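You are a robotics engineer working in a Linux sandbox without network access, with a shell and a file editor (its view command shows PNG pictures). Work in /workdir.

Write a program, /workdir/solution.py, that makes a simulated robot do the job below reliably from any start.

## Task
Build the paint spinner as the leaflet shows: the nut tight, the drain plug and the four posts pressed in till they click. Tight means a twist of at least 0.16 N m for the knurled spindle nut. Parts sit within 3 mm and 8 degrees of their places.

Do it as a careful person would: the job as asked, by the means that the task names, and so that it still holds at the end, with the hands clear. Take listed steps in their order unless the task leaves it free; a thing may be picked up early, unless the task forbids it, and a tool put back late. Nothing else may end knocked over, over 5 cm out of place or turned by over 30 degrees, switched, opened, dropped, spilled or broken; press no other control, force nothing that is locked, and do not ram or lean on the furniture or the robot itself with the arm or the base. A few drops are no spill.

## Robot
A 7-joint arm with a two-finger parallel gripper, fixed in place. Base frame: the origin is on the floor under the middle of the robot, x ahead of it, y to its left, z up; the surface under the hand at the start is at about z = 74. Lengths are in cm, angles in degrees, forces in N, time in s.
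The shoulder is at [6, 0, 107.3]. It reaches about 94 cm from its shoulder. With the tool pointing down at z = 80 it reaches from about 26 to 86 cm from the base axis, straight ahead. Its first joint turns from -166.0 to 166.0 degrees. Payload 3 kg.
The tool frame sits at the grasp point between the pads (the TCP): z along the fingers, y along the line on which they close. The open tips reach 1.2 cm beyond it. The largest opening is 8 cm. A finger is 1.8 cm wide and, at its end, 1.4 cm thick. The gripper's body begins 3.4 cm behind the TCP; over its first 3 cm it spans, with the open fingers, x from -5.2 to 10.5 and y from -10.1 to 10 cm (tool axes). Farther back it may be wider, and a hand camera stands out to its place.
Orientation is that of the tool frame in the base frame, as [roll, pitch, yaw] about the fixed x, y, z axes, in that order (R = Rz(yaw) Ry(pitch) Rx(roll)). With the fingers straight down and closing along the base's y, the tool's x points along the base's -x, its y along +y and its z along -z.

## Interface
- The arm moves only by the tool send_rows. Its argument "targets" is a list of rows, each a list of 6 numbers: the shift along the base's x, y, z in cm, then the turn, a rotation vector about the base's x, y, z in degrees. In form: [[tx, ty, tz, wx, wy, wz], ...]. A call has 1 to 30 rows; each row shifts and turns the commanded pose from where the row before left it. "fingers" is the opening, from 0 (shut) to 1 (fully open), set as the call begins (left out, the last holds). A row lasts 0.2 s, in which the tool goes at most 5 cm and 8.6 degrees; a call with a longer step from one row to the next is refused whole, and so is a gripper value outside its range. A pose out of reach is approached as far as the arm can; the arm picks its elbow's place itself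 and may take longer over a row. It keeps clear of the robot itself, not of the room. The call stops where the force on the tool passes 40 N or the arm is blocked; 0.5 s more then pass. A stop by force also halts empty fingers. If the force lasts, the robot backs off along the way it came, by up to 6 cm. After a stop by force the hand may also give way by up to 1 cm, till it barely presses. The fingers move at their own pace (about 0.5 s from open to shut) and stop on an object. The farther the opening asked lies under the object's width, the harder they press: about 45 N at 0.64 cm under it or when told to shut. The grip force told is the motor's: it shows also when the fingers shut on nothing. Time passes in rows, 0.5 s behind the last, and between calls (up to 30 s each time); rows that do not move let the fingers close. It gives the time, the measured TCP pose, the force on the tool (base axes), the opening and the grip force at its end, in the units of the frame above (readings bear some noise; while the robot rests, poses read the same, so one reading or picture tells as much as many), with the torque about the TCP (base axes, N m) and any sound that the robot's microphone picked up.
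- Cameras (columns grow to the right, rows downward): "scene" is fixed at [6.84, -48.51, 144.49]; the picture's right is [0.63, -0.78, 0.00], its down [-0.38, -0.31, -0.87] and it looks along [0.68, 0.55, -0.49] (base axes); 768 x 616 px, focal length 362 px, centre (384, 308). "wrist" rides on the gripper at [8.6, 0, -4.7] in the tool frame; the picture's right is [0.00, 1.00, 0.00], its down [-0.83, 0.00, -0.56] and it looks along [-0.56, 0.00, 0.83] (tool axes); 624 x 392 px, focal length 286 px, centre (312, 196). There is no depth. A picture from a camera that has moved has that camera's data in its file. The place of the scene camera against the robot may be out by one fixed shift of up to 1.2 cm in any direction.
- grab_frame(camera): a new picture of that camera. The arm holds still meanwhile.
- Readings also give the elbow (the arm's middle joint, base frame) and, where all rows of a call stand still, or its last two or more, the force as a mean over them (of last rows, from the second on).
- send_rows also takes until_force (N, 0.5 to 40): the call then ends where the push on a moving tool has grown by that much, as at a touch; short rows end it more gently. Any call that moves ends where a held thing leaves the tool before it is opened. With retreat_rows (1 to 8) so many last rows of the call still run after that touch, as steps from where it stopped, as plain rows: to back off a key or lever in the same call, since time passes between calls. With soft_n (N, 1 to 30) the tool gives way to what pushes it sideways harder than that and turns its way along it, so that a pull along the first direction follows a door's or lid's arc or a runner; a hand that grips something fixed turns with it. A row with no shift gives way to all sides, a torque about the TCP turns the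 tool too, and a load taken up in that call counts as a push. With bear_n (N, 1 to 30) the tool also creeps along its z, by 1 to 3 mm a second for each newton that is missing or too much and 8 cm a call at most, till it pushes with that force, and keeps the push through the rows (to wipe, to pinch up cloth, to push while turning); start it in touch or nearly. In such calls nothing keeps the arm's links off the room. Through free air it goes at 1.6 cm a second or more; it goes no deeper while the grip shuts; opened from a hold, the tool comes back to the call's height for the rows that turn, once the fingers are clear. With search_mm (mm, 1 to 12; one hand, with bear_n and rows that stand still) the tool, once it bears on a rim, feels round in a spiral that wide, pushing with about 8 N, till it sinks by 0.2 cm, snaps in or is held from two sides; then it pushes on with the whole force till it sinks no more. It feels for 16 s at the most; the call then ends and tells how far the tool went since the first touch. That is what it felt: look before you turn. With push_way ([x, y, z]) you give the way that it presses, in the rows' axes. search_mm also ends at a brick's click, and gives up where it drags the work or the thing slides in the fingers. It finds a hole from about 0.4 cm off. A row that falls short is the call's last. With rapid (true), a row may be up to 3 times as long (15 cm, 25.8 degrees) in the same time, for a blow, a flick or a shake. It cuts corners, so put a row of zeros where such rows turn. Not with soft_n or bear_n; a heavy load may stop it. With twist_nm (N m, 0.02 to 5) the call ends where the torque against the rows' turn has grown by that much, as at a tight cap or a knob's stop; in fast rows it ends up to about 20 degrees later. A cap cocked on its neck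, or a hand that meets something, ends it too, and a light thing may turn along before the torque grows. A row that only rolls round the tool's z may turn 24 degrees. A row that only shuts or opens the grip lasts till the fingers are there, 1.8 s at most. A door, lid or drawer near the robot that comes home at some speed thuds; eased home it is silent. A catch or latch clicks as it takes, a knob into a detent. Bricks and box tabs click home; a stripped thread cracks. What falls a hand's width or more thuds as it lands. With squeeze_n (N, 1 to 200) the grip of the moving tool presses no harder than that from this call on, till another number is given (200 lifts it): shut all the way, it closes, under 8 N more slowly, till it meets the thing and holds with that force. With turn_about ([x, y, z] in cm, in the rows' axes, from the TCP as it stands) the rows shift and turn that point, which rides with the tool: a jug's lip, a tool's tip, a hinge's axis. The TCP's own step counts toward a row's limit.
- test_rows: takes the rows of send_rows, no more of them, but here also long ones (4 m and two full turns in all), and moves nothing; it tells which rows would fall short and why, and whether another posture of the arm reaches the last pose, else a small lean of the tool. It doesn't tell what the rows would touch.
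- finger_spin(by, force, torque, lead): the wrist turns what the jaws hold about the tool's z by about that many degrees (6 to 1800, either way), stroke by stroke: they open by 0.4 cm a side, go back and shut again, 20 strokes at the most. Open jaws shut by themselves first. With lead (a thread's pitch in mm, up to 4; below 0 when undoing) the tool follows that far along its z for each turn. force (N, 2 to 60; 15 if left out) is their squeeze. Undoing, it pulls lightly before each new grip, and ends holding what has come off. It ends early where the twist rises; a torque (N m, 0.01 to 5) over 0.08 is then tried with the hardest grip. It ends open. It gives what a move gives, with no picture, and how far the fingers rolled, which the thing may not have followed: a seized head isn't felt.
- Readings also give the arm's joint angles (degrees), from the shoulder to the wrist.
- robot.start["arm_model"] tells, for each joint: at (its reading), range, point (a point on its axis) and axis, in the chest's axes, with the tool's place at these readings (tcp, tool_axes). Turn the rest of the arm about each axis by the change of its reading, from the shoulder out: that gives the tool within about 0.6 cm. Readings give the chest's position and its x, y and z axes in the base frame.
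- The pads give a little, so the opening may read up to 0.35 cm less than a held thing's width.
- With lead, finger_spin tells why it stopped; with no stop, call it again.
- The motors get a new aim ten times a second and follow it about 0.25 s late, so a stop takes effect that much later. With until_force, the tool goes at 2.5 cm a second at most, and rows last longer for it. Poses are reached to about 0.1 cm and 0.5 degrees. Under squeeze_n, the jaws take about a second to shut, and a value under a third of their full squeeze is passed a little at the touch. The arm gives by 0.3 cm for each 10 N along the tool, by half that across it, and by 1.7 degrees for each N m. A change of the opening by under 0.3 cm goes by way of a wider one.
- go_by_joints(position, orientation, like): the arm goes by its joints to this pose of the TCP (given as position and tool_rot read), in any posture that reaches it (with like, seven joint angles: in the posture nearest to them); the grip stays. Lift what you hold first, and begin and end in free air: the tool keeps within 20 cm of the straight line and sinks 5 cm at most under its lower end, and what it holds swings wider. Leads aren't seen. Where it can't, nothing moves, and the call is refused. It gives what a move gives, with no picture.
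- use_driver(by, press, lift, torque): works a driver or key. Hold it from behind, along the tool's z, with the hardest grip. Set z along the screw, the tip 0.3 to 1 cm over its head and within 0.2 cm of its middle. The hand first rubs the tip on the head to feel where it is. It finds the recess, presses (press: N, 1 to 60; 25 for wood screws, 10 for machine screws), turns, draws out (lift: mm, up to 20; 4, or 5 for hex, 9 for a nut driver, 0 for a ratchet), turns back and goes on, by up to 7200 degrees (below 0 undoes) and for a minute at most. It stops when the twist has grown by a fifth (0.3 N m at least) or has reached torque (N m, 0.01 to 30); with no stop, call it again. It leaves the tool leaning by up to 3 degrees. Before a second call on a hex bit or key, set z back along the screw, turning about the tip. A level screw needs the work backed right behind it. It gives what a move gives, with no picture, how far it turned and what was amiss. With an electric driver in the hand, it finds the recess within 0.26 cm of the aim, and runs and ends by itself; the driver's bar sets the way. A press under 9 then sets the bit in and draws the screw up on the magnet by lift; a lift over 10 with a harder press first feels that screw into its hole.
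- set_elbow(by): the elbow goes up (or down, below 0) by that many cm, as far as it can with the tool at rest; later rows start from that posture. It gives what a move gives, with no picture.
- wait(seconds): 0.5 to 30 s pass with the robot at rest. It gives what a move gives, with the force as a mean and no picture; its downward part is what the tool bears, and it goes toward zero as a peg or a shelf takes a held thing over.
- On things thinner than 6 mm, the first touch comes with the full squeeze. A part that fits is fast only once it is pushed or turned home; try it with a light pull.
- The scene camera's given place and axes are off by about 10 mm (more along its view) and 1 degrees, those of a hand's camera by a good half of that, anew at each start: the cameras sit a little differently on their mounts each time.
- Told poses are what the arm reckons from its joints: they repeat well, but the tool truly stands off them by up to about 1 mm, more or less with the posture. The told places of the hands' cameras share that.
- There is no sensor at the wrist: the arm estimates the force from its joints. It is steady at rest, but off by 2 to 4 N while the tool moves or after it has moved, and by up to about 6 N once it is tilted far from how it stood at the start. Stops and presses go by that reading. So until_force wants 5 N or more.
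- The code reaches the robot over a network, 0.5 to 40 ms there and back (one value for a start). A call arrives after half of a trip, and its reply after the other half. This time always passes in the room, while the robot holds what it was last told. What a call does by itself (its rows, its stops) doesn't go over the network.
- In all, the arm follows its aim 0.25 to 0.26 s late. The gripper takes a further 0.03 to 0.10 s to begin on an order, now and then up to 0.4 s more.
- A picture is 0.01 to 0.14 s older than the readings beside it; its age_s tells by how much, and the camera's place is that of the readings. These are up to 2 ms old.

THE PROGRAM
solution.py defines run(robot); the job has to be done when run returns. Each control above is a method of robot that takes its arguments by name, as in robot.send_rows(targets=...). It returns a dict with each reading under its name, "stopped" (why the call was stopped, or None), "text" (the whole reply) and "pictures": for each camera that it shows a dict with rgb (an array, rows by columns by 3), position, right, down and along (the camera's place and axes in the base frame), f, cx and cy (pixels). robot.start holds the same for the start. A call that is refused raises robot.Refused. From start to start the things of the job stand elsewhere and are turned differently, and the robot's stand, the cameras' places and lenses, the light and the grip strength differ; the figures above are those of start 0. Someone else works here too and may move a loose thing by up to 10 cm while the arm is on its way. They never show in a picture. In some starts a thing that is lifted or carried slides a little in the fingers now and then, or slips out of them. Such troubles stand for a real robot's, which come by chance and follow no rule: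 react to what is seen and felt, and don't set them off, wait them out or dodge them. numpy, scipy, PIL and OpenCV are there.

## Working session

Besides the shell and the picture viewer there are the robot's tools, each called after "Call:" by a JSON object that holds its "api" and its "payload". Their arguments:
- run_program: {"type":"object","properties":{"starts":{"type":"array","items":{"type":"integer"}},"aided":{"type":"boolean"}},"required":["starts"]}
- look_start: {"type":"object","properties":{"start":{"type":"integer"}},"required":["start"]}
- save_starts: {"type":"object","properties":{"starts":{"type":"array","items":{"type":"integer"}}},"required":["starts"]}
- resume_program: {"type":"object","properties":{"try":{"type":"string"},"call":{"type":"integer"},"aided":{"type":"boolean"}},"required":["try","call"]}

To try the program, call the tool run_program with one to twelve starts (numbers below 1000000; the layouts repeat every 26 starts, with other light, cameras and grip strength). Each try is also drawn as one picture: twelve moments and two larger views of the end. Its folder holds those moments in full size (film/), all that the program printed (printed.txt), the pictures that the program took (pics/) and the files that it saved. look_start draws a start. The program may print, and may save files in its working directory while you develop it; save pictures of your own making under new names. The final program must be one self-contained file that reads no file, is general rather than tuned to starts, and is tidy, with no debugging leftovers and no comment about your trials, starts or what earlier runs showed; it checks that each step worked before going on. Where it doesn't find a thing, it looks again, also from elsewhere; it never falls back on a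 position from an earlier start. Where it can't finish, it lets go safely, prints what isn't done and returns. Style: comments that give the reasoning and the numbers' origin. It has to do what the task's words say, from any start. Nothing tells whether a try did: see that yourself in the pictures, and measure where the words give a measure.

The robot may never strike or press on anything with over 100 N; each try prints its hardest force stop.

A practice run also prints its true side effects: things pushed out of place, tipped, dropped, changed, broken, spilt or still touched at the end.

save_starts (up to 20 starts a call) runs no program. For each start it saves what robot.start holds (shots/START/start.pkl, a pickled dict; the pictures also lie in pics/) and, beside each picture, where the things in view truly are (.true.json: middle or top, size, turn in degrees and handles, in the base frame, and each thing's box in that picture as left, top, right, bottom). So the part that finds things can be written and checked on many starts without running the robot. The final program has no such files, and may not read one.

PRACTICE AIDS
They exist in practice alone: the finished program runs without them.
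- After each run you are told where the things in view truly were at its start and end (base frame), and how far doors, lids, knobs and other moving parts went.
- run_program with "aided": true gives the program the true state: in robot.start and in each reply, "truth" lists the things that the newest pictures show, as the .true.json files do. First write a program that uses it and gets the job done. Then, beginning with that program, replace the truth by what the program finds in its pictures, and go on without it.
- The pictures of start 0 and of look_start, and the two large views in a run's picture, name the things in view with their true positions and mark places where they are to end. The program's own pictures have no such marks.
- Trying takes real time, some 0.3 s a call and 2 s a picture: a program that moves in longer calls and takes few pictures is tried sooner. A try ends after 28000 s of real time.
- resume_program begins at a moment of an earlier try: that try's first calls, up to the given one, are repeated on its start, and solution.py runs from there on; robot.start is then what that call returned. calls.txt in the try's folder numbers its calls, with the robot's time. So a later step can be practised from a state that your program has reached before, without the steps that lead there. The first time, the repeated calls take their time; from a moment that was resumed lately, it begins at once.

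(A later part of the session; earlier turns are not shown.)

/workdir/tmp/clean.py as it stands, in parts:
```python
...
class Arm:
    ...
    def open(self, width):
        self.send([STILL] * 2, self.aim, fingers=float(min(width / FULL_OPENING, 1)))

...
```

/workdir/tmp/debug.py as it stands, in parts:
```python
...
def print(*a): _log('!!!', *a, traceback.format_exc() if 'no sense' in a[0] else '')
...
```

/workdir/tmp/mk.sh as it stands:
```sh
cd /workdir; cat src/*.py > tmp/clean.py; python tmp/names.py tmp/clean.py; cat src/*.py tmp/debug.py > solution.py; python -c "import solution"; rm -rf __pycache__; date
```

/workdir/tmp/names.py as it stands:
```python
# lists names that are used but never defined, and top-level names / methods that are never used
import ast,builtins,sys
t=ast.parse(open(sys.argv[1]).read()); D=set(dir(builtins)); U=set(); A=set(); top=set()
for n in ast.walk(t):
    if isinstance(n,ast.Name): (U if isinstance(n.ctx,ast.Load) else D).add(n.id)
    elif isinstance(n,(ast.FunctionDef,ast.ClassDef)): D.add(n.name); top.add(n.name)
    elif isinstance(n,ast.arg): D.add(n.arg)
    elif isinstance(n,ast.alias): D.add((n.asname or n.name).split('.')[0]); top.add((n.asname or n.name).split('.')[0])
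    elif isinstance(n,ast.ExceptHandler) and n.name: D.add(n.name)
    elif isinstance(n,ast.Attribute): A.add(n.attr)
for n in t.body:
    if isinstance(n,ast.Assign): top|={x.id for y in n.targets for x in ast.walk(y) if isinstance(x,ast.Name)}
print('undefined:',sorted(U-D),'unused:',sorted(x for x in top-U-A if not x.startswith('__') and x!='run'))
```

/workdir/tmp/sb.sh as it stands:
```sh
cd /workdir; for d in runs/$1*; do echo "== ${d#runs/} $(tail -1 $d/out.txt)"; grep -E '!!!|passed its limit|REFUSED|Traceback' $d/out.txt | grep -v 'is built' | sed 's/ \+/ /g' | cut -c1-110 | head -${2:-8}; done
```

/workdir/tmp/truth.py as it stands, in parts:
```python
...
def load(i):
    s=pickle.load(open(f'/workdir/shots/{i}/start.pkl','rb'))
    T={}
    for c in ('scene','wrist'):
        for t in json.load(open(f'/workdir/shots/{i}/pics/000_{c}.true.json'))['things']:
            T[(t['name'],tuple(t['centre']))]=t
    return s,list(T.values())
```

Call:
{"api": "resume_program", "payload": {"try": "077_start418", "call": 537}}

```text
start 418: the program ran to its end; ended at 1275 s after 131 calls; force stops 0; side effects: none; picture: runs/080_start418/film.png
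truly, at the start (base frame, cm): splash bowl middle [70.4, 52.8, 76.5], turned 58.0 degrees; spacer sleeve middle [39.2, -5.4, 74.7], turned 20.0 degrees; ball bearing middle [52.1, -28.8, 74.5], turned 89.0 degrees; paint shield middle [85.4, -20.0, 74.6], turned 43.0 degrees; spinner hub middle [70.5, -38.8, 75.6], turned -89.0 degrees; wide washer middle [76.4, -22.3, 74.1], turned -98.0 degrees; red spinner arm middle [71.3, -6.0, 75.8], turned -3.0 degrees; yellow spinner arm middle [68.6, -13.4, 75.5], turned 6.0 degrees; drain plug middle [59.7, -1.0, 75.3], turned -28.0 degrees; red canvas post middle [54.9, 15.0, 76.0], turned 138.0 degrees; red canvas post middle [43.0, 0.1, 76.0], turned 61.0 degrees; yellow canvas post middle [41.5, 9.0, 75.6], turned -77.0 degrees; yellow canvas post middle [54.8, 1.6, 74.7], turned -86.0 degrees; knurled spindle nut middle [62.4, -22.4, 74.7], turned -84.0 degrees; cast spinner foot middle [69.0, 18.0, 81.4], turned -90.0 degrees
truly, at the end (base frame, cm): splash bowl middle [69.0, 18.0, 78.5], turned -91.0 degrees; spacer sleeve middle [69.0, 18.0, 80.9], turned -70.0 degrees; paint shield middle [69.0, 18.0, 83.3], turned -76.0 degrees; spinner hub middle [69.0, 18.0, 85.6], turned -88.0 degrees; wide washer middle [69.0, 18.0, 87.3], turned -85.0 degrees; red spinner arm middle [69.1, 18.0, 86.0], turned 92.0 degrees; yellow spinner arm middle [69.1, 18.0, 86.8], turned 2.0 degrees; drain plug middle [59.6, 18.2, 77.3], turned 61.0 degrees; red canvas post middle [68.8, 25.9, 87.7], turned 150.0 degrees; red canvas post middle [69.3, 10.0, 87.7], turned -70.0 degrees; yellow canvas post middle [61.1, 17.7, 88.1], turned -108.0 degrees; yellow canvas post middle [77.1, 18.2, 88.1], turned -140.0 degrees; knurled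 spindle nut middle [69.0, 18.0, 88.2], turned -64.0 degrees; cast spinner foot middle [69.0, 18.0, 81.4], turned -90.0 degrees
```

```bash
cd /workdir && sed 's/ \+/ /g' runs/080_start418/out.txt | cut -c1-130 | head -30; grep -B1 "go_by" runs/080_start418/io.txt | sed 's/{.*}//; s/F \[.*j \[/[/' | cut -c1-120 | tail -22
```

```text
 15 ~ send_rows [68.7, 25.95, 89.12] F [-0.7, -0.1, 0.4] w 1.44 pop 
 16 !!! LOOSENED 0
 22 ~ send_rows [69.36, 9.89, 90.57] F [-1.6, -1.1, 4.0] w 0.0 stopped in row 24: the force on the tool changed by as much as was 
 29 ~ send_rows [68.74, 26.21, 90.62] F [-0.1, 0.3, 4.2] w 0.0 snap stopped in row 25: the force on the tool changed by as much as
 29 mount yellow post 0
 38 inspected yellow post [54.91 1.57 74.76] tilt 91
 38 shift yellow post
 38 pick yellow post cost 10.2 lean 10/81 play 1.8 at [53.96 1.5 75.49]
 43 confirm support 0.82 yellow post [55.01 1.55 74.76] tilt 91
 49 set_down
 64 inspected yellow post [ 55.91 -15.01 74.79] tilt 92
 64 pick yellow post cost 5.8 lean 25/67 play 1.8 at [ 54.59 -14.52 75.62]
 70 confirm support 0.80 yellow post [ 55.95 -15.03 74.79] tilt 92
 92 ~ send_rows [76.87, 17.42, 89.02] F [0.4, 0.8, 3.8] w 1.37 snap stopped in row 3: it sank and bears again, or is held from two
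 101 sits yellow post [77.02 18.42 88.15] tilt 0 | foot [69.05 17.99] red arm [69.08 17.92 86. ] tilt 0 yellow arm [69.03 17.94 86
 101 mount yellow post 0
 101 pick yellow post cost 0.5 lean 5/5 play 1.8 at [41.55 8.97 76.6 ]
 105 confirm support 0.92 yellow post [41.52 8.92 75.65] tilt 0
 121 ~ send_rows [60.98, 17.66, 88.58] F [1.3, -1.9, 1.9] w 1.44 snap stopped in row 3: it sank and bears again, or is held from t
 129 sits yellow post [61.03 17.68 88.15] tilt 0 | foot [69.05 17.99] red arm [69.12 17.95 86. ] tilt 0 yellow arm [69.1 17.98 86.
 131 !!! The paint spinner is built. 
 131 END clock 1275.3 cpu 19 pictures 18
58 send_r  -> 1160.3 [55.83, -15.31, 85.03] [179.9, -10.5, 103.1] [-6, 19, -12, 128, 21, 40, 42]  
59 go_by_  -> 1161.4 [55.82, -15.27, 84.89] [179.7, -10.0, 103.3] [-19, 19, 0, 129, 14, 38, 47]  
--
66 send_r  -> 1171.6 [54.54, -14.59, 82.9] [-179.8, 25.0, 159.8] [-4, 21, -15, 148, -15, -14, 18]  
67 go_by_  -> 1172.9 [54.63, -14.55, 82.8] [180.0, 25.2, 159.8] [-11, 21, -5, 149, 2, -14, 3]  
68 go_by_  -> 1173.8 [54.63, -14.54, 82.79] [180.0, 25.1, 159.8] [-11, 21, -5, 149, 2, -14, 3]  
--
78 send_r  -> 1192.6 [64.62, -5.57, 82.6] [145.1, 4.7, 124.9] [-54, 40, 44, 134, -3, -9, 33]  
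79 go_by_  -> 1193.8 [64.72, -5.44, 82.48] [145.1, 4.8, 125.0] [-54, 40, 45, 134, 6, -9, 25]  
80 go_by_  -> 1195.0 [64.65, -5.48, 82.5] [145.2, 4.8, 125.0] [-54, 40, 48, 133, 20, -9, 12]  
81 go_by_  -> 1196.0 [64.66, -5.52, 82.5] [145.1, 4.8, 125.0] [-53, 40, 49, 132, 33, -8, 1]  
82 go_by_  -> 1196.8 [64.66, -5.5, 82.5] [145.1, 4.8, 125.0] [-54, 41, 49, 132, 33, -9, 1]  
83 go_by_  -> 1197.5 [64.66, -5.49, 82.5] [145.1, 4.8, 125.0] [-54, 41, 49, 132, 33, -9, 1]  
84 send_r  -> 1201.0 [72.71, 6.92, 94.55] [141.3, -39.3, 107.6] [-49, 37, 56, 116, 51, 20, 34]  
85 go_by_  -> 1202.3 [72.76, 6.95, 94.5] [141.3, -39.5, 107.8] [-33, 29, 38, 114, 67, 29, 26]  
86 go_by_  -> 1203.7 [72.75, 6.96, 94.5] [141.7, -39.3, 107.5] [-16, 25, 18, 113, 76, 36, 23]  
87 go_by_  -> 1204.9 [72.76, 6.95, 94.48] [141.6, -39.3, 107.5] [0, 24, 0, 112, 81, 42, 22]  
--
116 send_r  -> 1252.8 [61.07, 17.6, 91.56] [179.8, 5.0, -159.7] [30, 16, -12, 125, 6, 35, -7]  
117 go_by_  -> 1253.9 [61.1, 17.56, 91.52] [180.0, 4.9, -160.1] [17, 15, 0, 125, 0, 35, -2]  
```

```bash
cd /workdir; cp -r src tmp/src_080; sed 's/ \+/ /g' runs/078_start418/out.txt | cut -c1-125 | tail -n +17 | grep -v "set_down\|confirm\|LOSE" | awk '$1>=125' | head -36
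```

```text
 132 inspected red post [53.48 48.55 76.05] tilt 0
 152 foot now foot [68.92 18.46 81.45] tilt 0
 152 retrieve
 152 loosen
 159 ~ finger_spin [68.97, 18.44, 89.46] F [-0.1, -1.2, -0.7] w 4.25 -720.0 
 163 ~ finger_spin [68.97, 18.43, 89.44] F [1.1, -1.2, 1.3] w 4.18 -720.0 
 168 ~ finger_spin [68.94, 18.45, 89.41] F [-1.0, -2.5, -1.0] w 4.18 -720.0 
 172 ~ finger_spin [68.97, 18.5, 89.66] F [-0.5, -0.8, -0.1] w 2.66 -170.0 it has come off its thread and is still held
 173 ~ send_rows [68.99, 18.5, 89.16] F [-0.5, -1.4, -0.4] w 2.7 stopped in row 6: the force on the tool changed by as much a
 186 shift nut
 186 pick nut cost 0.0 lean 0/0 play 1.8 at [68.92 18.46 89.65]
 212 inspected nut [48.61 34.21 74.7 ] tilt 0
 214 !!! Not done: nut not in place, red post not in place, red post not in place, yellow post not in place, yellow post not 
 214 END clock 1735.3 cpu 92 pictures 49
```

```bash
cd /workdir && python - <<'E'
import pickle,numpy as np
R=pickle.load(open('runs/077_start416/rec.pkl','rb')); last=None
for r in R:
    s=[(k,int(round(np.degrees(np.arctan2(M[1,0],M[0,0]))))) for k,p,M in r['built'] if k in('hub','red arm','yellow arm')]
    if s!=last: print(r['n'],r['tags'][1:3],s, round(r['back'] or 0))
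    last=s
E
sh tmp/mk.sh
```

```text
5 ['find_foot', 'survey'] [] 0
404 ['pick', 'fetch'] [('hub', 8)] 0
430 ['pick', 'fetch'] [('hub', 8), ('red arm', 98)] 0
456 ['pick', 'fetch'] [('hub', 8), ('red arm', 98), ('yellow arm', -172)] 0
557 ['pick', 'move_aside'] [('hub', 15), ('red arm', 104), ('yellow arm', -165)] 0
624 ['sits', 'mount'] [('hub', 15), ('red arm', 105), ('yellow arm', -165)] 0
659 ['measure_spinner', 'move_foot'] [('hub', 16), ('red arm', 106), ('yellow arm', -164)] 0
667 ['pick', 'fetch'] [('hub', 16), ('red arm', 105), ('yellow arm', -165)] 0
775 ['pick', 'fetch'] [('hub', 15), ('red arm', 104), ('yellow arm', -166)] 0
803 ['pick', 'fetch'] [('hub', 15), ('red arm', 104), ('yellow arm', -165)] 0
829 ['is_there', 'inspect'] [('hub', 17), ('red arm', 105), ('yellow arm', -163)] 0
undefined: [] unused: []
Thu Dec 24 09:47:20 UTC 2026
```

Call:
{"api": "run_program", "payload": {"starts": [424,425,426,427,428,429,430,431,432,433,434,444]}}

```text
start 424: the program ran to its end; ended at 1123 s after 596 calls; force stops 0; side effects: none; picture: runs/081_start424/film.png
truly, at the start (base frame, cm): splash bowl middle [60.5, 63.2, 76.5], turned -93.0 degrees; spacer sleeve middle [44.2, 7.4, 74.7], turned -144.0 degrees; ball bearing middle [59.8, 1.0, 74.5], turned 40.0 degrees; paint shield middle [92.4, 12.7, 74.6], turned 164.0 degrees; spinner hub middle [58.4, -15.9, 75.6], turned -22.0 degrees; wide washer middle [78.8, -0.3, 74.1], turned -75.0 degrees; red spinner arm middle [68.0, 14.6, 75.8], turned 5.0 degrees; yellow spinner arm middle [67.2, 9.0, 75.8], turned 1.0 degrees; drain plug middle [80.4, 14.9, 75.3], turned 94.0 degrees; red canvas post middle [58.3, 33.1, 76.0], turned -59.0 degrees; red canvas post middle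 [52.1, 39.5, 76.0], turned -168.0 degrees; yellow canvas post middle [45.3, 14.3, 75.6], turned -155.0 degrees; yellow canvas post middle [46.8, 38.5, 75.6], turned 150.0 degrees; knurled spindle nut middle [71.6, 1.9, 74.7], turned 37.0 degrees; cast spinner foot middle [69.0, 38.0, 81.4], turned -90.0 degrees
truly, at the end (base frame, cm): splash bowl middle [68.9, 38.0, 78.5], turned -90.0 degrees; spacer sleeve middle [68.9, 38.0, 80.9], turned 146.0 degrees; paint shield middle [68.9, 38.0, 83.3], turned -67.0 degrees; spinner hub middle [69.0, 38.0, 85.6], turned -91.0 degrees; wide washer middle [69.0, 38.0, 87.3], turned -45.0 degrees; red spinner arm middle [68.9, 38.1, 86.0], turned 89.0 degrees; yellow spinner arm middle [69.0, 38.1, 86.8], turned -1.0 degrees; drain plug middle [59.5, 38.1, 77.3], turned 96.0 degrees; red canvas post middle [68.8, 30.1, 87.7], turned 31.0 degrees; red canvas post middle [69.0, 46.1, 87.7], turned -128.0 degrees; yellow canvas post middle [61.0, 38.2, 88.1], turned -145.0 degrees; yellow canvas post middle [77.0, 37.9, 88.1], turned 179.0 degrees; knurled spindle nut middle [69.0, 38.0, 88.2], turned 68.0 degrees; cast spinner foot middle [69.0, 38.0, 81.4], turned -90.0 degrees

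start 425: the program ran to its end; ended at 1077 s after 569 calls; force stops 0; side effects: none; picture: runs/081_start425/film.png
truly, at the start (base frame, cm): splash bowl middle [20.5, 76.8, 76.5], turned -111.0 degrees; spacer sleeve middle [80.9, 26.3, 74.7], turned 83.0 degrees; ball bearing middle [67.5, 24.0, 74.5], turned -5.0 degrees; paint shield middle [51.5, 24.9, 74.6], turned 84.0 degrees; spinner hub middle [31.1, 35.2, 75.6], turned -59.0 degrees; wide washer middle [63.2, 27.6, 74.1], turned -45.0 degrees; red spinner arm middle [60.0, 46.1, 75.8], turned 52.0 degrees; yellow spinner arm middle [63.9, 41.5, 75.8], turned 45.0 degrees; drain plug middle [27.3, 51.4, 75.3], turned -12.0 degrees; red canvas post middle [41.0, 29.7, 76.0], turned 10.0 degrees; red canvas post middle [32.1, 54.1, 76.0], turned 92.0 degrees; yellow canvas post middle [78.7, 48.1, 75.6], turned 72.0 degrees; yellow canvas post middle [67.9, 61.8, 75.6], turned 175.0 degrees; knurled spindle nut middle [72.2, 37.3, 74.7], turned -14.0 degrees; cast spinner foot middle [43.1, 61.5, 81.4], turned -45.0 degrees
truly, at the end (base frame, cm): splash bowl middle [43.0, 61.6, 78.5], turned -48.0 degrees; spacer sleeve middle [43.1, 61.5, 80.9], turned -27.0 degrees; paint shield middle [43.1, 61.5, 83.3], turned 144.0 degrees; spinner hub middle [43.1, 61.5, 85.6], turned -45.0 degrees; wide washer middle [43.1, 61.5, 87.3], turned 15.0 degrees; red spinner arm middle [43.1, 61.6, 86.0], turned 136.0 degrees; yellow spinner arm middle [43.1, 61.5, 86.8], turned 44.0 degrees; drain plug middle [36.0, 55.2, 77.3], turned 28.0 degrees; red canvas post middle [48.9, 56.0, 87.7], turned 60.0 degrees; red canvas post middle [37.4, 67.1, 87.7], turned 123.0 degrees;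 yellow canvas post middle [37.4, 56.0, 88.1], turned 80.0 degrees; yellow canvas post middle [48.9, 67.1, 88.1], turned 74.0 degrees; knurled spindle nut middle [43.1, 61.5, 88.2], turned 46.0 degrees; cast spinner foot middle [43.1, 61.5, 81.4], turned -45.0 degrees

start 426: the program ran to its end; ended at 1162 s after 601 calls; force stops 0; side effects: none; picture: runs/081_start426/film.png
truly, at the start (base frame, cm): splash bowl middle [56.9, 62.6, 76.5], turned -5.0 degrees; spacer sleeve middle [92.4, 1.2, 74.7], turned -152.0 degrees; ball bearing middle [60.2, -19.9, 74.5], turned 89.0 degrees; paint shield middle [84.8, -7.4, 74.6], turned -36.0 degrees; spinner hub middle [71.4, -2.2, 75.6], turned 57.0 degrees; wide washer middle [77.2, -4.5, 74.1], turned -96.0 degrees; red spinner arm middle [79.4, 10.3, 75.4], turned -3.0 degrees; yellow spinner arm middle [70.3, 4.3, 75.8], turned 5.0 degrees; drain plug middle [56.6, -14.2, 75.3], turned 52.0 degrees; red canvas post middle [80.8, 19.0, 76.0], turned 113.0 degrees; red canvas post middle [72.5, 45.6, 76.0], turned 142.0 degrees; yellow canvas post middle [58.0, 44.2, 75.6], turned -8.0 degrees; yellow canvas post middle [49.0, 0.8, 75.6], turned 18.0 degrees; knurled spindle nut middle [75.6, -9.6, 74.7], turned 24.0 degrees; cast spinner foot middle [69.0, 33.0, 81.4], turned -90.0 degrees
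truly, at the end (base frame, cm): splash bowl middle [68.9, 33.1, 78.5], turned -89.0 degrees; spacer sleeve middle [69.0, 33.0, 80.9], turned 100.0 degrees; paint shield middle [69.0, 33.0, 83.3], turned -146.0 degrees; spinner hub middle [69.0, 33.0, 85.6], turned 0.0 degrees; wide washer middle [69.0, 33.0, 87.3], turned -75.0 degrees; red spinner arm middle [69.0, 33.0, 86.0], turned 90.0 degrees; yellow spinner arm middle [69.0, 33.0, 86.8], turned -1.0 degrees; drain plug middle [59.5, 33.0, 77.3], turned 51.0 degrees; red canvas post middle [68.9, 41.0, 87.7], turned -7.0 degrees; red canvas post middle [69.0, 25.0, 87.7], turned -158.0 degrees; yellow canvas post middle [77.0, 32.9, 88.1], turned -108.0 degrees; yellow canvas post middle [61.0, 33.1, 88.1], turned 47.0 degrees; knurled spindle nut middle [69.0, 33.0, 88.2], turned 55.0 degrees; cast spinner foot middle [69.0, 33.0, 81.4], turned -90.0 degrees

start 427: the program ran to its end; ended at 1190 s after 620 calls; force stops 0; side effects: none; picture: runs/081_start427/film.png
truly, at the start (base frame, cm): splash bowl middle [69.3, 51.7, 76.5], turned -99.0 degrees; spacer sleeve middle [47.8, -16.7, 74.7], turned 145.0 degrees; ball bearing middle [89.5, -14.2, 74.5], turned 124.0 degrees; paint shield middle [81.7, -11.8, 74.6], turned -156.0 degrees; spinner hub middle [75.0, -26.0, 75.6], turned -88.0 degrees; wide washer middle [73.9, -8.2, 74.1], turned -83.0 degrees; red spinner arm middle [76.2, 5.1, 75.8], turned 4.0 degrees; yellow spinner arm middle [74.5, -0.2, 75.8], turned -1.0 degrees; drain plug middle [50.8, 26.3, 75.3], turned 147.0 degrees; red canvas post middle [62.8, 35.5, 76.0], turned -1.0 degrees; red canvas post middle [61.2, 16.6, 76.0], turned -169.0 degrees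; yellow canvas post middle [64.2, 8.4, 74.7], turned 0.0 degrees; yellow canvas post middle [62.2, -13.4, 75.6], turned 151.0 degrees; knurled spindle nut middle [55.2, -3.6, 74.7], turned 80.0 degrees; cast spinner foot middle [74.0, 28.0, 81.4], turned -90.0 degrees
truly, at the end (base frame, cm): splash bowl middle [74.1, 27.9, 78.5], turned -91.0 degrees; spacer sleeve middle [74.0, 27.9, 80.9], turned 166.0 degrees; paint shield middle [74.0, 28.0, 83.3], turned -147.0 degrees; spinner hub middle [74.1, 28.0, 85.6], turned -88.0 degrees; wide washer middle [74.0, 27.9, 87.3], turned -55.0 degrees; red spinner arm middle [74.1, 28.0, 86.0], turned 93.0 degrees; yellow spinner arm middle [74.1, 28.0, 86.8], turned 2.0 degrees; drain plug middle [64.7, 28.1, 77.3], turned 147.0 degrees; red canvas post middle [73.7, 36.0, 87.7], turned 59.0 degrees; red canvas post middle [74.5, 20.0, 87.7], turned -170.0 degrees; yellow canvas post middle [82.1, 28.3, 88.1], turned 163.0 degrees; yellow canvas post middle [66.1, 27.6, 88.1], turned 172.0 degrees; knurled spindle nut middle [74.0, 28.0, 88.2], turned 99.0 degrees; cast spinner foot middle [74.0, 28.0, 81.4], turned -90.0 degrees

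start 428: the program ran to its end; ended at 968 s after 601 calls; force stops 0; side effects: none; picture: runs/081_start428/film.png
truly, at the start (base frame, cm): splash bowl middle [60.7, 43.4, 76.5], turned 85.0 degrees; spacer sleeve middle [76.8, 1.6, 74.7], turned -22.0 degrees; ball bearing middle [50.0, -29.4, 74.5], turned -4.0 degrees; paint shield middle [75.3, -38.0, 74.6], turned -64.0 degrees; spinner hub middle [60.1, -25.2, 75.6], turned -117.0 degrees; wide washer middle [83.6, -30.9, 74.1], turned -54.0 degrees; red spinner arm middle [73.7, -9.9, 75.8], turned 7.0 degrees; yellow spinner arm middle [75.2, -17.2, 75.8], turned 5.0 degrees; drain plug middle [68.9, 1.7, 75.3], turned -145.0 degrees; red canvas post middle [81.7, -23.1, 76.0], turned 60.0 degrees; red canvas post middle [63.4, 21.0, 76.0], turned -61.0 degrees; yellow canvas post middle [88.4, -18.6, 75.6], turned -6.0 degrees; yellow canvas post middle [52.2, -19.3, 75.6], turned 87.0 degrees; knurled spindle nut middle [92.0, -12.4, 74.7], turned -84.0 degrees; cast spinner foot middle [74.0, 13.0, 81.4], turned -90.0 degrees
truly, at the end (base frame, cm): splash bowl middle [74.0, 12.9, 78.5], turned -91.0 degrees; spacer sleeve middle [74.0, 13.0, 80.9], turned -92.0 degrees; paint shield middle [73.9, 13.0, 83.3], turned -163.0 degrees; spinner hub middle [74.0, 13.0, 85.6], turned 179.0 degrees; wide washer middle [79.8, 0.3, 74.1], turned 75.0 degrees; red spinner arm middle [74.0, 13.0, 86.0], turned 89.0 degrees; yellow spinner arm middle [74.0, 13.0, 86.8], turned 0.0 degrees; drain plug middle [64.6, 13.1, 77.3], turned -165.0 degrees; red canvas post middle [81.7, -23.1, 76.0], turned 60.0 degrees; red canvas post middle [63.4, 21.0, 76.0], turned -61.0 degrees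; yellow canvas post middle [88.4, -18.6, 75.6], turned -6.0 degrees; yellow canvas post middle [52.2, -19.3, 75.6], turned 87.0 degrees; knurled spindle nut middle [92.0, -12.4, 74.7], turned -84.0 degrees; cast spinner foot middle [74.0, 13.0, 81.4], turned -90.0 degrees

start 429: the program ran to its end; ended at 1356 s after 722 calls; force stops 0; side effects: none; picture: runs/081_start429/film.png
truly, at the start (base frame, cm): splash bowl middle [17.6, 77.4, 76.5], turned 109.0 degrees; spacer sleeve middle [67.5, 48.0, 74.7], turned 57.0 degrees; ball bearing middle [60.9, 20.9, 74.5], turned -22.0 degrees; paint shield middle [78.6, 18.1, 74.6], turned 167.0 degrees; spinner hub middle [31.5, 38.5, 75.6], turned -92.0 degrees; wide washer middle [78.0, 32.6, 74.1], turned -63.0 degrees; red spinner arm middle [60.9, 48.3, 75.8], turned 49.0 degrees; yellow spinner arm middle [72.2, 44.3, 74.4], turned 38.0 degrees; drain plug middle [71.0, 51.8, 75.3], turned 44.0 degrees; red canvas post middle [64.9, 26.4, 76.0], turned 162.0 degrees; red canvas post middle [52.5, 53.4, 76.0], turned 55.0 degrees; yellow canvas post middle [55.5, 27.1, 75.6], turned 38.0 degrees; yellow canvas post middle [72.1, 36.0, 75.6], turned -177.0 degrees; knurled spindle nut middle [54.1, 32.4, 74.7], turned -79.0 degrees
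truly, at the end (base frame, cm): splash bowl middle [43.2, 61.6, 78.5], turned -43.0 degrees; spacer sleeve middle [43.2, 61.5, 80.9], turned 67.0 degrees; paint shield middle [43.1, 61.5, 83.3], turned -132.0 degrees; spinner hub middle [43.2, 61.5, 85.6], turned -131.0 degrees; wide washer middle [43.2, 61.5, 87.3], turned -165.0 degrees; red spinner arm middle [43.2, 61.6, 86.0], turned 139.0 degrees; yellow spinner arm middle [43.2, 61.6, 86.8], turned 49.0 degrees; drain plug middle [36.8, 54.7, 77.3], turned -116.0 degrees; red canvas post middle [49.2, 56.3, 87.7], turned -148.0 degrees; red canvas post middle [37.1, 66.8, 87.7], turned 95.0 degrees; yellow canvas post middle [48.4, 67.6, 88.1], turned 165.0 degrees; yellow canvas post middle [37.9, 55.6, 88.1], turned -177.0 degrees; knurled spindle nut middle [43.1, 61.5, 88.2], turned -71.0 degrees; cast spinner foot middle [43.1, 61.5, 81.4], turned -45.0 degrees

start 430: the program ran to its end; ended at 1217 s after 652 calls; force stops 0; side effects: none; picture: runs/081_start430/film.png
truly, at the start (base frame, cm): splash bowl middle [60.2, 48.1, 76.5], turned -4.0 degrees; spacer sleeve middle [48.1, -2.0, 74.7], turned 157.0 degrees; ball bearing middle [37.4, -2.4, 74.5], turned 56.0 degrees; paint shield middle [60.0, -33.6, 74.6], turned 92.0 degrees; spinner hub middle [89.1, -14.6, 75.6], turned -56.0 degrees; wide washer middle [58.5, -14.0, 74.1], turned -60.0 degrees; red spinner arm middle [56.4, 6.2, 74.4], turned 5.0 degrees; yellow spinner arm middle [72.7, -13.0, 75.6], turned 9.0 degrees; drain plug middle [49.8, -6.3, 75.3], turned -3.0 degrees; red canvas post middle [56.9, -3.2, 76.0], turned 25.0 degrees; red canvas post middle [68.7, 32.0, 76.0], turned -68.0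 degrees; yellow canvas post middle [83.4, 19.5, 75.6], turned 81.0 degrees; yellow canvas post middle [82.0, -5.9, 75.6], turned 117.0 degrees; knurled spindle nut middle [63.7, -25.5, 74.7], turned -82.0 degrees
truly, at the end (base frame, cm): splash bowl middle [69.0, 18.1, 78.5], turned -89.0 degrees; spacer sleeve middle [69.0, 18.0, 80.9], turned 177.0 degrees; paint shield middle [69.0, 18.0, 83.3], turned 111.0 degrees; spinner hub middle [69.0, 18.0, 85.6], turned 180.0 degrees; wide washer middle [69.0, 18.0, 87.3], turned -70.0 degrees; red spinner arm middle [69.0, 18.0, 86.0], turned -90.0 degrees; yellow spinner arm middle [69.1, 18.0, 86.8], turned -1.0 degrees; drain plug middle [59.6, 18.0, 77.3], turned -63.0 degrees; red canvas post middle [69.0, 26.0, 87.7], turned 45.0 degrees; red canvas post middle [68.9, 10.0, 87.7], turned -18.0 degrees; yellow canvas post middle [61.1, 18.1, 88.1], turned 131.0 degrees; yellow canvas post middle [77.1, 17.9, 88.1], turned 126.0 degrees; knurled spindle nut middle [69.0, 18.0, 88.2], turned -61.0 degrees; cast spinner foot middle [69.0, 18.0, 81.4], turned -90.0 degrees

start 431: the program ran to its end; ended at 4599 s after 1422 calls; force stops 0; side effects: none; picture: runs/081_start431/film.png
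truly, at the start (base frame, cm): splash bowl middle [57.7, 51.5, 76.5], turned -74.0 degrees; spacer sleeve middle [59.8, -11.2, 74.7], turned -147.0 degrees; ball bearing middle [54.2, 15.4, 74.5], turned 109.0 degrees; paint shield middle [46.6, -13.0, 74.6], turned -165.0 degrees; spinner hub middle [90.0, -10.5, 75.6], turned 52.0 degrees; wide washer middle [75.5, -23.4, 74.1], turned -92.0 degrees; red spinner arm middle [65.4, -0.9, 75.5], turned -2.0 degrees; yellow spinner arm middle [75.5, -6.6, 75.8], turned -2.0 degrees; drain plug middle [81.7, 35.0, 75.3], turned -37.0 degrees; red canvas post middle [69.6, 11.3, 76.0], turned 23.0 degrees; red canvas post middle [87.0, 15.8, 76.0], turned 46.0 degrees; yellow canvas post middle [58.7, 7.3, 75.6], turned 87.0 degrees; yellow canvas post middle [65.2, 12.3, 75.6], turned -67.0 degrees; knurled spindle nut middle [50.2, 9.3, 74.7], turned -12.0 degrees; cast spinner foot middle [74.0, 23.0, 81.4], turned -90.0 degrees
truly, at the end (base frame, cm): splash bowl middle [74.1, 22.8, 78.5], turned -93.0 degrees; spacer sleeve middle [74.1, 22.9, 80.9], turned 168.0 degrees; paint shield middle [74.1, 23.0, 83.3], turned -142.0 degrees; spinner hub middle [74.1, 22.9, 85.6], turned 90.0 degrees; wide washer middle [74.1, 22.9, 87.3], turned -92.0 degrees; red spinner arm middle [74.1, 22.9, 86.0], turned 90.0 degrees; yellow spinner arm middle [74.1, 23.0, 86.8], turned 0.0 degrees; drain plug middle [64.7, 23.3, 77.3], turned 101.0 degrees; red canvas post middle [48.6, 30.5, 76.0], turned 63.0 degrees; red canvas post middle [63.0, -21.0, 76.0], turned -14.0 degrees; yellow canvas post middle [58.7, 7.3, 75.6], turned 87.0 degrees; yellow canvas post middle [65.2, 12.3, 75.6], turned -67.0 degrees; knurled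 spindle nut middle [74.1, 22.9, 88.1], turned -12.0 degrees; cast spinner foot middle [74.1, 22.9, 81.4], turned -90.0 degrees

start 432: the program ran to its end; ended at 1202 s after 629 calls; force stops 0; side effects: none; picture: runs/081_start432/film.png
truly, at the start (base frame, cm): splash bowl middle [79.0, -12.0, 76.5], turned -56.0 degrees; spacer sleeve middle [48.4, -27.6, 74.7], turned 65.0 degrees; ball bearing middle [42.2, -67.3, 74.5], turned 171.0 degrees; paint shield middle [31.3, -42.2, 74.6], turned -35.0 degrees; spinner hub middle [67.7, -49.0, 75.6], turned -171.0 degrees; wide washer middle [26.3, -56.2, 74.1], turned -144.0 degrees; red spinner arm middle [44.3, -52.0, 75.8], turned -42.0 degrees; yellow spinner arm middle [41.5, -56.8, 75.8], turned -45.0 degrees; drain plug middle [22.9, -61.3, 75.3], turned 134.0 degrees; red canvas post middle [49.0, -51.6, 75.3], turned -27.0 degrees; red canvas post middle [45.6, -23.2, 76.0], turned -77.0 degrees; yellow canvas post middle [49.6, -32.4, 75.6], turned -171.0 degrees; yellow canvas post middle [55.9, -61.1, 75.6], turned -61.0 degrees; knurled spindle nut middle [36.6, -71.5, 74.7], turned 95.0 degrees
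truly, at the end (base frame, cm): splash bowl middle [61.6, -36.0, 78.5], turned -133.0 degrees; spacer sleeve middle [61.5, -36.1, 80.9], turned -105.0 degrees; paint shield middle [61.5, -36.1, 83.3], turned -66.0 degrees; spinner hub middle [61.5, -36.1, 85.6], turned -137.0 degrees; wide washer middle [61.5, -36.1, 87.3], turned -167.0 degrees; red spinner arm middle [61.5, -36.1, 86.0], turned 43.0 degrees; yellow spinner arm middle [61.6, -36.1, 86.8], turned -47.0 degrees; drain plug middle [54.7, -29.6, 77.3], turned 84.0 degrees; red canvas post middle [55.6, -41.5, 87.7], turned 155.0 degrees; red canvas post middle [67.4, -30.6, 87.7], turned -106.0 degrees; yellow canvas post middle [56.1, -30.3, 88.1], turned 128.0 degrees; yellow canvas post middle [67.1, -41.9, 88.1], turned 149.0 degrees; knurled spindle nut middle [61.5, -36.1, 88.2], turned 65.0 degrees; cast spinner foot middle [61.5, -36.1, 81.4], turned -135.0 degrees

start 433: the program ran to its end; ended at 1041 s after 540 calls; force stops 0; side effects: none; picture: runs/081_start433/film.png
truly, at the start (base frame, cm): splash bowl middle [53.2, 37.2, 76.5], turned -107.0 degrees; spacer sleeve middle [48.1, -4.2, 74.7], turned 83.0 degrees; ball bearing middle [48.7, -31.5, 74.5], turned 96.0 degrees; paint shield middle [77.0, -31.4, 74.6], turned -150.0 degrees; spinner hub middle [47.8, -24.5, 75.6], turned -121.0 degrees; wide washer middle [68.4, -28.6, 74.1], turned -69.0 degrees; red spinner arm middle [72.4, -14.3, 75.8], turned -5.0 degrees; yellow spinner arm middle [69.5, -20.8, 75.8], turned 0.0 degrees; drain plug middle [54.8, 5.2, 75.3], turned 65.0 degrees; red canvas post middle [57.7, -24.4, 76.0], turned 90.0 degrees; red canvas post middle [78.1, -2.7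, 76.0], turned -78.0 degrees; yellow canvas post middle [56.2, -10.8, 75.6], turned 163.0 degrees; yellow canvas post middle [94.1, -11.4, 75.6], turned -30.0 degrees; knurled spindle nut middle [53.6, -0.4, 74.7], turned -60.0 degrees
truly, at the end (base frame, cm): splash bowl middle [68.9, 8.0, 78.5], turned -89.0 degrees; spacer sleeve middle [69.0, 8.0, 80.9], turned 93.0 degrees; paint shield middle [69.0, 8.0, 83.3], turned -141.0 degrees; spinner hub middle [69.0, 8.0, 85.6], turned 179.0 degrees; wide washer middle [69.0, 8.0, 87.3], turned -65.0 degrees; red spinner arm middle [69.0, 8.0, 86.0], turned 89.0 degrees; yellow spinner arm middle [69.1, 8.0, 86.8], turned -2.0 degrees; drain plug middle [59.5, 7.8, 77.3], turned -114.0 degrees; red canvas post middle [68.8, 0.0, 87.7], turned 89.0 degrees; red canvas post middle [69.2, 16.0, 87.7], turned 162.0 degrees; yellow canvas post middle [77.1, 7.8, 88.1], turned 112.0 degrees; yellow canvas post middle [61.1, 8.2, 88.1], turned 110.0 degrees; knurled spindle nut middle [69.0, 8.0, 88.2], turned -50.0 degrees; cast spinner foot middle [69.0, 8.0, 81.4], turned -90.0 degrees

start 434: the program ran to its end; ended at 1178 s after 614 calls; force stops 0; side effects: none; picture: runs/081_start434/film.png
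truly, at the start (base frame, cm): splash bowl middle [62.7, 45.8, 76.5], turned 147.0 degrees; spacer sleeve middle [81.7, -3.2, 74.7], turned -138.0 degrees; ball bearing middle [72.1, -38.7, 74.5], turned -151.0 degrees; paint shield middle [55.1, -10.9, 74.6], turned 168.0 degrees; spinner hub middle [49.0, 17.4, 75.6], turned 28.0 degrees; wide washer middle [78.7, -24.8, 74.1], turned -110.0 degrees; red spinner arm middle [67.0, -4.1, 75.8], turned 3.0 degrees; yellow spinner arm middle [71.0, -11.4, 75.8], turned 4.0 degrees; drain plug middle [55.3, 21.8, 75.3], turned -132.0 degrees; red canvas post middle [80.6, -17.8, 76.0], turned 152.0 degrees; red canvas post middle [75.6, 5.0, 74.7], turned -179.0 degrees; yellow canvas post middle [55.9, 4.9, 75.6], turned 148.0 degrees; yellow canvas post middle [86.6, 7.9, 75.6], turned 80.0 degrees; knurled spindle nut middle [61.9, 4.3, 74.7], turned -42.0 degrees
truly, at the end (base frame, cm): splash bowl middle [68.9, 18.0, 78.5], turned -89.0 degrees; spacer sleeve middle [68.9, 18.0, 80.9], turned 121.0 degrees; paint shield middle [68.9, 18.0, 83.3], turned -173.0 degrees; spinner hub middle [68.9, 18.0, 85.6], turned -1.0 degrees; wide washer middle [68.9, 18.0, 87.3], turned -114.0 degrees; red spinner arm middle [68.9, 18.1, 86.0], turned 89.0 degrees; yellow spinner arm middle [69.0, 18.1, 86.8], turned -1.0 degrees; drain plug middle [59.5, 17.8, 77.3], turned 67.0 degrees; red canvas post middle [69.0, 26.1, 87.7], turned 173.0 degrees; red canvas post middle [68.8, 10.1, 87.7], turned 124.0 degrees; yellow canvas post middle [77.0, 17.9, 88.1], turned 78.0 degrees; yellow canvas post middle [61.0, 18.2, 88.1], turned 80.0 degrees; knurled spindle nut middle [69.0, 18.0, 88.2], turned 67.0 degrees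; cast spinner foot middle [69.0, 18.0, 81.4], turned -90.0 degrees

start 444: the program ran to its end; ended at 1121 s after 605 calls; force stops 0; side effects: none; picture: runs/081_start444/film.png
truly, at the start (base frame, cm): splash bowl middle [70.5, 52.8, 76.5], turned 58.0 degrees; spacer sleeve middle [39.2, -5.5, 74.7], turned 20.0 degrees; ball bearing middle [52.1, -28.8, 74.5], turned 89.0 degrees; paint shield middle [85.4, -20.0, 74.6], turned 43.0 degrees; spinner hub middle [70.4, -38.8, 75.6], turned -89.0 degrees; wide washer middle [76.4, -22.3, 74.1], turned -98.0 degrees; red spinner arm middle [71.3, -6.0, 75.8], turned -3.0 degrees; yellow spinner arm middle [68.6, -13.4, 75.5], turned 6.0 degrees; drain plug middle [59.7, -1.0, 75.3], turned -29.0 degrees; red canvas post middle [54.9, 15.0, 76.0], turned 138.0 degrees; red canvas post middle [43.0, 0.1, 76.0], turned 61.0 degrees; yellow canvas post middle [41.5, 9.0, 75.6], turned -77.0 degrees; yellow canvas post middle [54.8, 1.6, 74.7], turned -86.0 degrees; knurled spindle nut middle [62.4, -22.5, 74.7], turned -84.0 degrees
truly, at the end (base frame, cm): splash bowl middle [68.9, 18.0, 78.5], turned -91.0 degrees; spacer sleeve middle [69.0, 18.0, 80.9], turned -70.0 degrees; paint shield middle [69.0, 18.0, 83.3], turned -77.0 degrees; spinner hub middle [69.0, 18.0, 85.6], turned -89.0 degrees; wide washer middle [69.1, 18.0, 87.3], turned -81.0 degrees; red spinner arm middle [69.0, 18.0, 86.0], turned 90.0 degrees; yellow spinner arm middle [69.0, 18.0, 86.8], turned 0.0 degrees; drain plug middle [59.5, 18.1, 77.3], turned 61.0 degrees; red canvas post middle [68.9, 26.0, 87.7], turned 149.0 degrees; red canvas post middle [69.0, 10.0, 87.7], turned -69.0 degrees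; yellow canvas post middle [61.0, 18.0, 88.1], turned -108.0 degrees; yellow canvas post middle [77.0, 18.0, 88.1], turned -138.0 degrees; knurled spindle nut middle [69.0, 18.0, 88.2], turned -64.0 degrees; cast spinner foot middle [69.0, 18.0, 81.4], turned -90.0 degrees
```

```bash
cd /workdir && sh tmp/sb.sh 081 | head -60; echo ------; tail -40 runs/081_start428/out.txt | cut -c1-260
```

```text
== 081_start424  596 END clock 1123.1 cpu 85 pictures 99
 201 !!! Setback: the sleeve slipped out of the fingers. 
== 081_start425  569 END clock 1076.8 cpu 106 pictures 95
 77 !!! Setback: the bowl has moved. 
== 081_start426  601 END clock 1161.6 cpu 94 pictures 95
== 081_start427  620 END clock 1190.3 cpu 102 pictures 111
 207 !!! Setback: the bearing slipped out of the fingers. 
 264 !!! Setback: the shield slipped out of the fingers. 
== 081_start428  601 END clock 967.6 cpu 133 pictures 123
 406 !!! Setback: the washer slipped out of the fingers. 
 439 !!! Setback: the hand did not get through (stopped in row 4: the force on the tool changed by as much as 
 465 !!! Setback: the hand did not get through (stopped in row 3: the force on the tool changed by as much as 
 492 !!! Setback: the hand did not get through (stopped in row 3: the force on the tool changed by as much as 
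 518 !!! Setback: the hand did not get through (stopped in row 3: the force on the tool changed by as much as 
 545 !!! Setback: the hand did not get through (stopped in row 4: the force on the tool changed by as much as 
 571 !!! Setback: the hand did not get through (stopped in row 3: the force on the tool changed by as much as 
 598 !!! Setback: the hand did not get through (stopped in row 3: the force on the tool changed by as much as 
== 081_start429  722 END clock 1356.2 cpu 108 pictures 120
 350 !!! Setback: the hand did not get through (stopped in row 3: the force on the tool changed by as much as 
 380 !!! Setback: the red arm slipped out of the fingers. 
 634 !!! Setback: the yellow post slipped out of the fingers. 
== 081_start430  652 END clock 1216.6 cpu 95 pictures 105
== 081_start431 1422 END clock 4598.5 cpu 158 pictures 139
 438 !!! Setback: the yellow arm slipped out of the fingers. 
 504 !!! Setback: the washer slipped out of the fingers. 
 588 !!! Setback: the nut slipped out of the fingers. 
 601 !!! SITS NOT nut [73.96 23. 88.93] tilt 0 | foot [74.06 22.99]
 736 !!! Setback: the nut does not get tight. 
 836 !!! Setback: the nut does not get tight. 
 934 !!! Setback: the nut does not get tight. 
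1034 !!! Setback: the nut does not get tight. 
== 081_start432  629 END clock 1202.0 cpu 103 pictures 111
 472 !!! Setback: the red post does not click. 
== 081_start433  540 END clock 1040.6 cpu 85 pictures 88
== 081_start434  614 END clock 1177.9 cpu 97 pictures 101
== 081_start444  605 END clock 1121.4 cpu 102 pictures 103
------
 464     ~ send_rows [79.78, 0.12, 81.56] F [0.1, -1.6, -1.0] w 3.25   stopped in row 5: the force on the tool changed by as much as was asked; the commanded pose now lies on the row's line, as far along as the tool got
 465     ~ send_rows [79.83, 0.09, 81.46] F [-1.1, -1.4, 0.7] w 3.25   stopped in row 3: the force on the tool changed by as much as was asked; the commanded pose now lies on the row's line, as far along as the tool got
 465 !!! Setback: the hand did not get through (stopped in row 3: the force on the tool changed by as much as was asked; the commanded pose now lies on the row's line, as far along as the tool got). 
 474 mount washer 3
 486   inspected washer [79.77  0.31 74.1 ] tilt 0
 486   pick washer cost 5.3 lean 45/45 play 1.8 at [79.77  0.14 75.68]
 489     confirm support 0.90 washer [79.77  0.28 74.1 ] tilt 0
 491     ~ send_rows [79.81, 0.17, 81.58] F [0.8, -1.9, -0.7] w 4.58   stopped in row 5: the force on the tool changed by as much as was asked; the commanded pose now lies on the row's line, as far along as the tool got
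 492     ~ send_rows [79.84, 0.13, 81.38] F [0.1, -2.1, 2.1] w 4.62   stopped in row 3: the force on the tool changed by as much as was asked; the commanded pose now lies on the row's line, as far along as the tool got
 492 !!! Setback: the hand did not get through (stopped in row 3: the force on the tool changed by as much as was asked; the commanded pose now lies on the row's line, as far along as the tool got). 
 500 mount washer 4
 512   inspected washer [79.76  0.3  74.1 ] tilt 0
 512   pick washer cost 5.2 lean 45/45 play 1.8 at [79.76  0.12 75.68]
 515     confirm support 0.96 washer [79.74  0.28 74.1 ] tilt 0
 517     ~ send_rows [79.73, 0.13, 81.48] F [-0.6, -1.0, 1.0] w 4.62   stopped in row 5: the force on the tool changed by as much as was asked; the commanded pose now lies on the row's line, as far along as the tool got
 518     ~ send_rows [79.81, -0.03, 81.22] F [1.9, -2.3, 0.6] w 4.58   stopped in row 3: the force on the tool changed by as much as was asked; the commanded pose now lies on the row's line, as far along as the tool got
 518 !!! Setback: the hand did not get through (stopped in row 3: the force on the tool changed by as much as was asked; the commanded pose now lies on the row's line, as far along as the tool got). 
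 527 mount washer 5
 539   inspected washer [79.76  0.31 74.1 ] tilt 0
 539   pick washer cost 5.2 lean 45/45 play 1.8 at [79.76  0.13 75.68]
 542     confirm support 0.96 washer [79.76  0.28 74.1 ] tilt 0
 544     ~ send_rows [79.75, 0.07, 81.36] F [1.3, -2.2, 1.0] w 4.58   stopped in row 5: the force on the tool changed by as much as was asked; the commanded pose now lies on the row's line, as far along as the tool got
 545     ~ send_rows [79.84, -0.08, 80.9] F [0.2, -1.3, -2.6] w 4.58   stopped in row 4: the force on the tool changed by as much as was asked; the commanded pose now lies on the row's line, as far along as the tool got
 545 !!! Setback: the hand did not get through (stopped in row 4: the force on the tool changed by as much as was asked; the commanded pose now lies on the row's line, as far along as the tool got). 
 553 mount washer 6
 565   inspected washer [79.75  0.29 74.1 ] tilt 0
 565   pick washer cost 5.2 lean 45/45 play 1.8 at [79.75  0.12 75.68]
 568     confirm support 0.96 washer [79.76  0.26 74.1 ] tilt 0
 570     ~ send_rows [79.78, 0.13, 81.43] F [0.4, -0.8, 0.9] w 4.58   stopped in row 5: the force on the tool changed by as much as was asked; the commanded pose now lies on the row's line, as far along as the tool got
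 571     ~ send_rows [79.77, -0.05, 81.07] F [0.5, -2.0, -1.1] w 4.58   stopped in row 3: the force on the tool changed by as much as was asked; the commanded pose now lies on the row's line, as far along as the tool got
 571 !!! Setback: the hand did not get through (stopped in row 3: the force on the tool changed by as much as was asked; the commanded pose now lies on the row's line, as far along as the tool got). 
 580 mount washer 7
 592   inspected washer [79.76  0.32 74.1 ] tilt 0
 592   pick washer cost 5.3 lean 45/45 play 1.8 at [79.76  0.14 75.68]
 595     confirm support 0.86 washer [79.78  0.28 74.1 ] tilt 0
 597     ~ send_rows [79.75, 0.12, 81.65] F [1.2, -2.4, -1.0] w 4.62   stopped in row 5: the force on the tool changed by as much as was asked; the commanded pose now lies on the row's line, as far along as the tool got
 598     ~ send_rows [79.75, 0.09, 81.59] F [0.2, -1.0, -1.3] w 4.62   stopped in row 3: the force on the tool changed by as much as was asked; the commanded pose now lies on the row's line, as far along as the tool got
 598 !!! Setback: the hand did not get through (stopped in row 3: the force on the tool changed by as much as was asked; the commanded pose now lies on the row's line, as far along as the tool got). 
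 601 !!! Not done: washer not in place, nut not in place, red post not in place, red post not in place, yellow post not in place, yellow post not in place, nut not tight. 
 601 END clock 967.6 cpu 133 pictures 123
```

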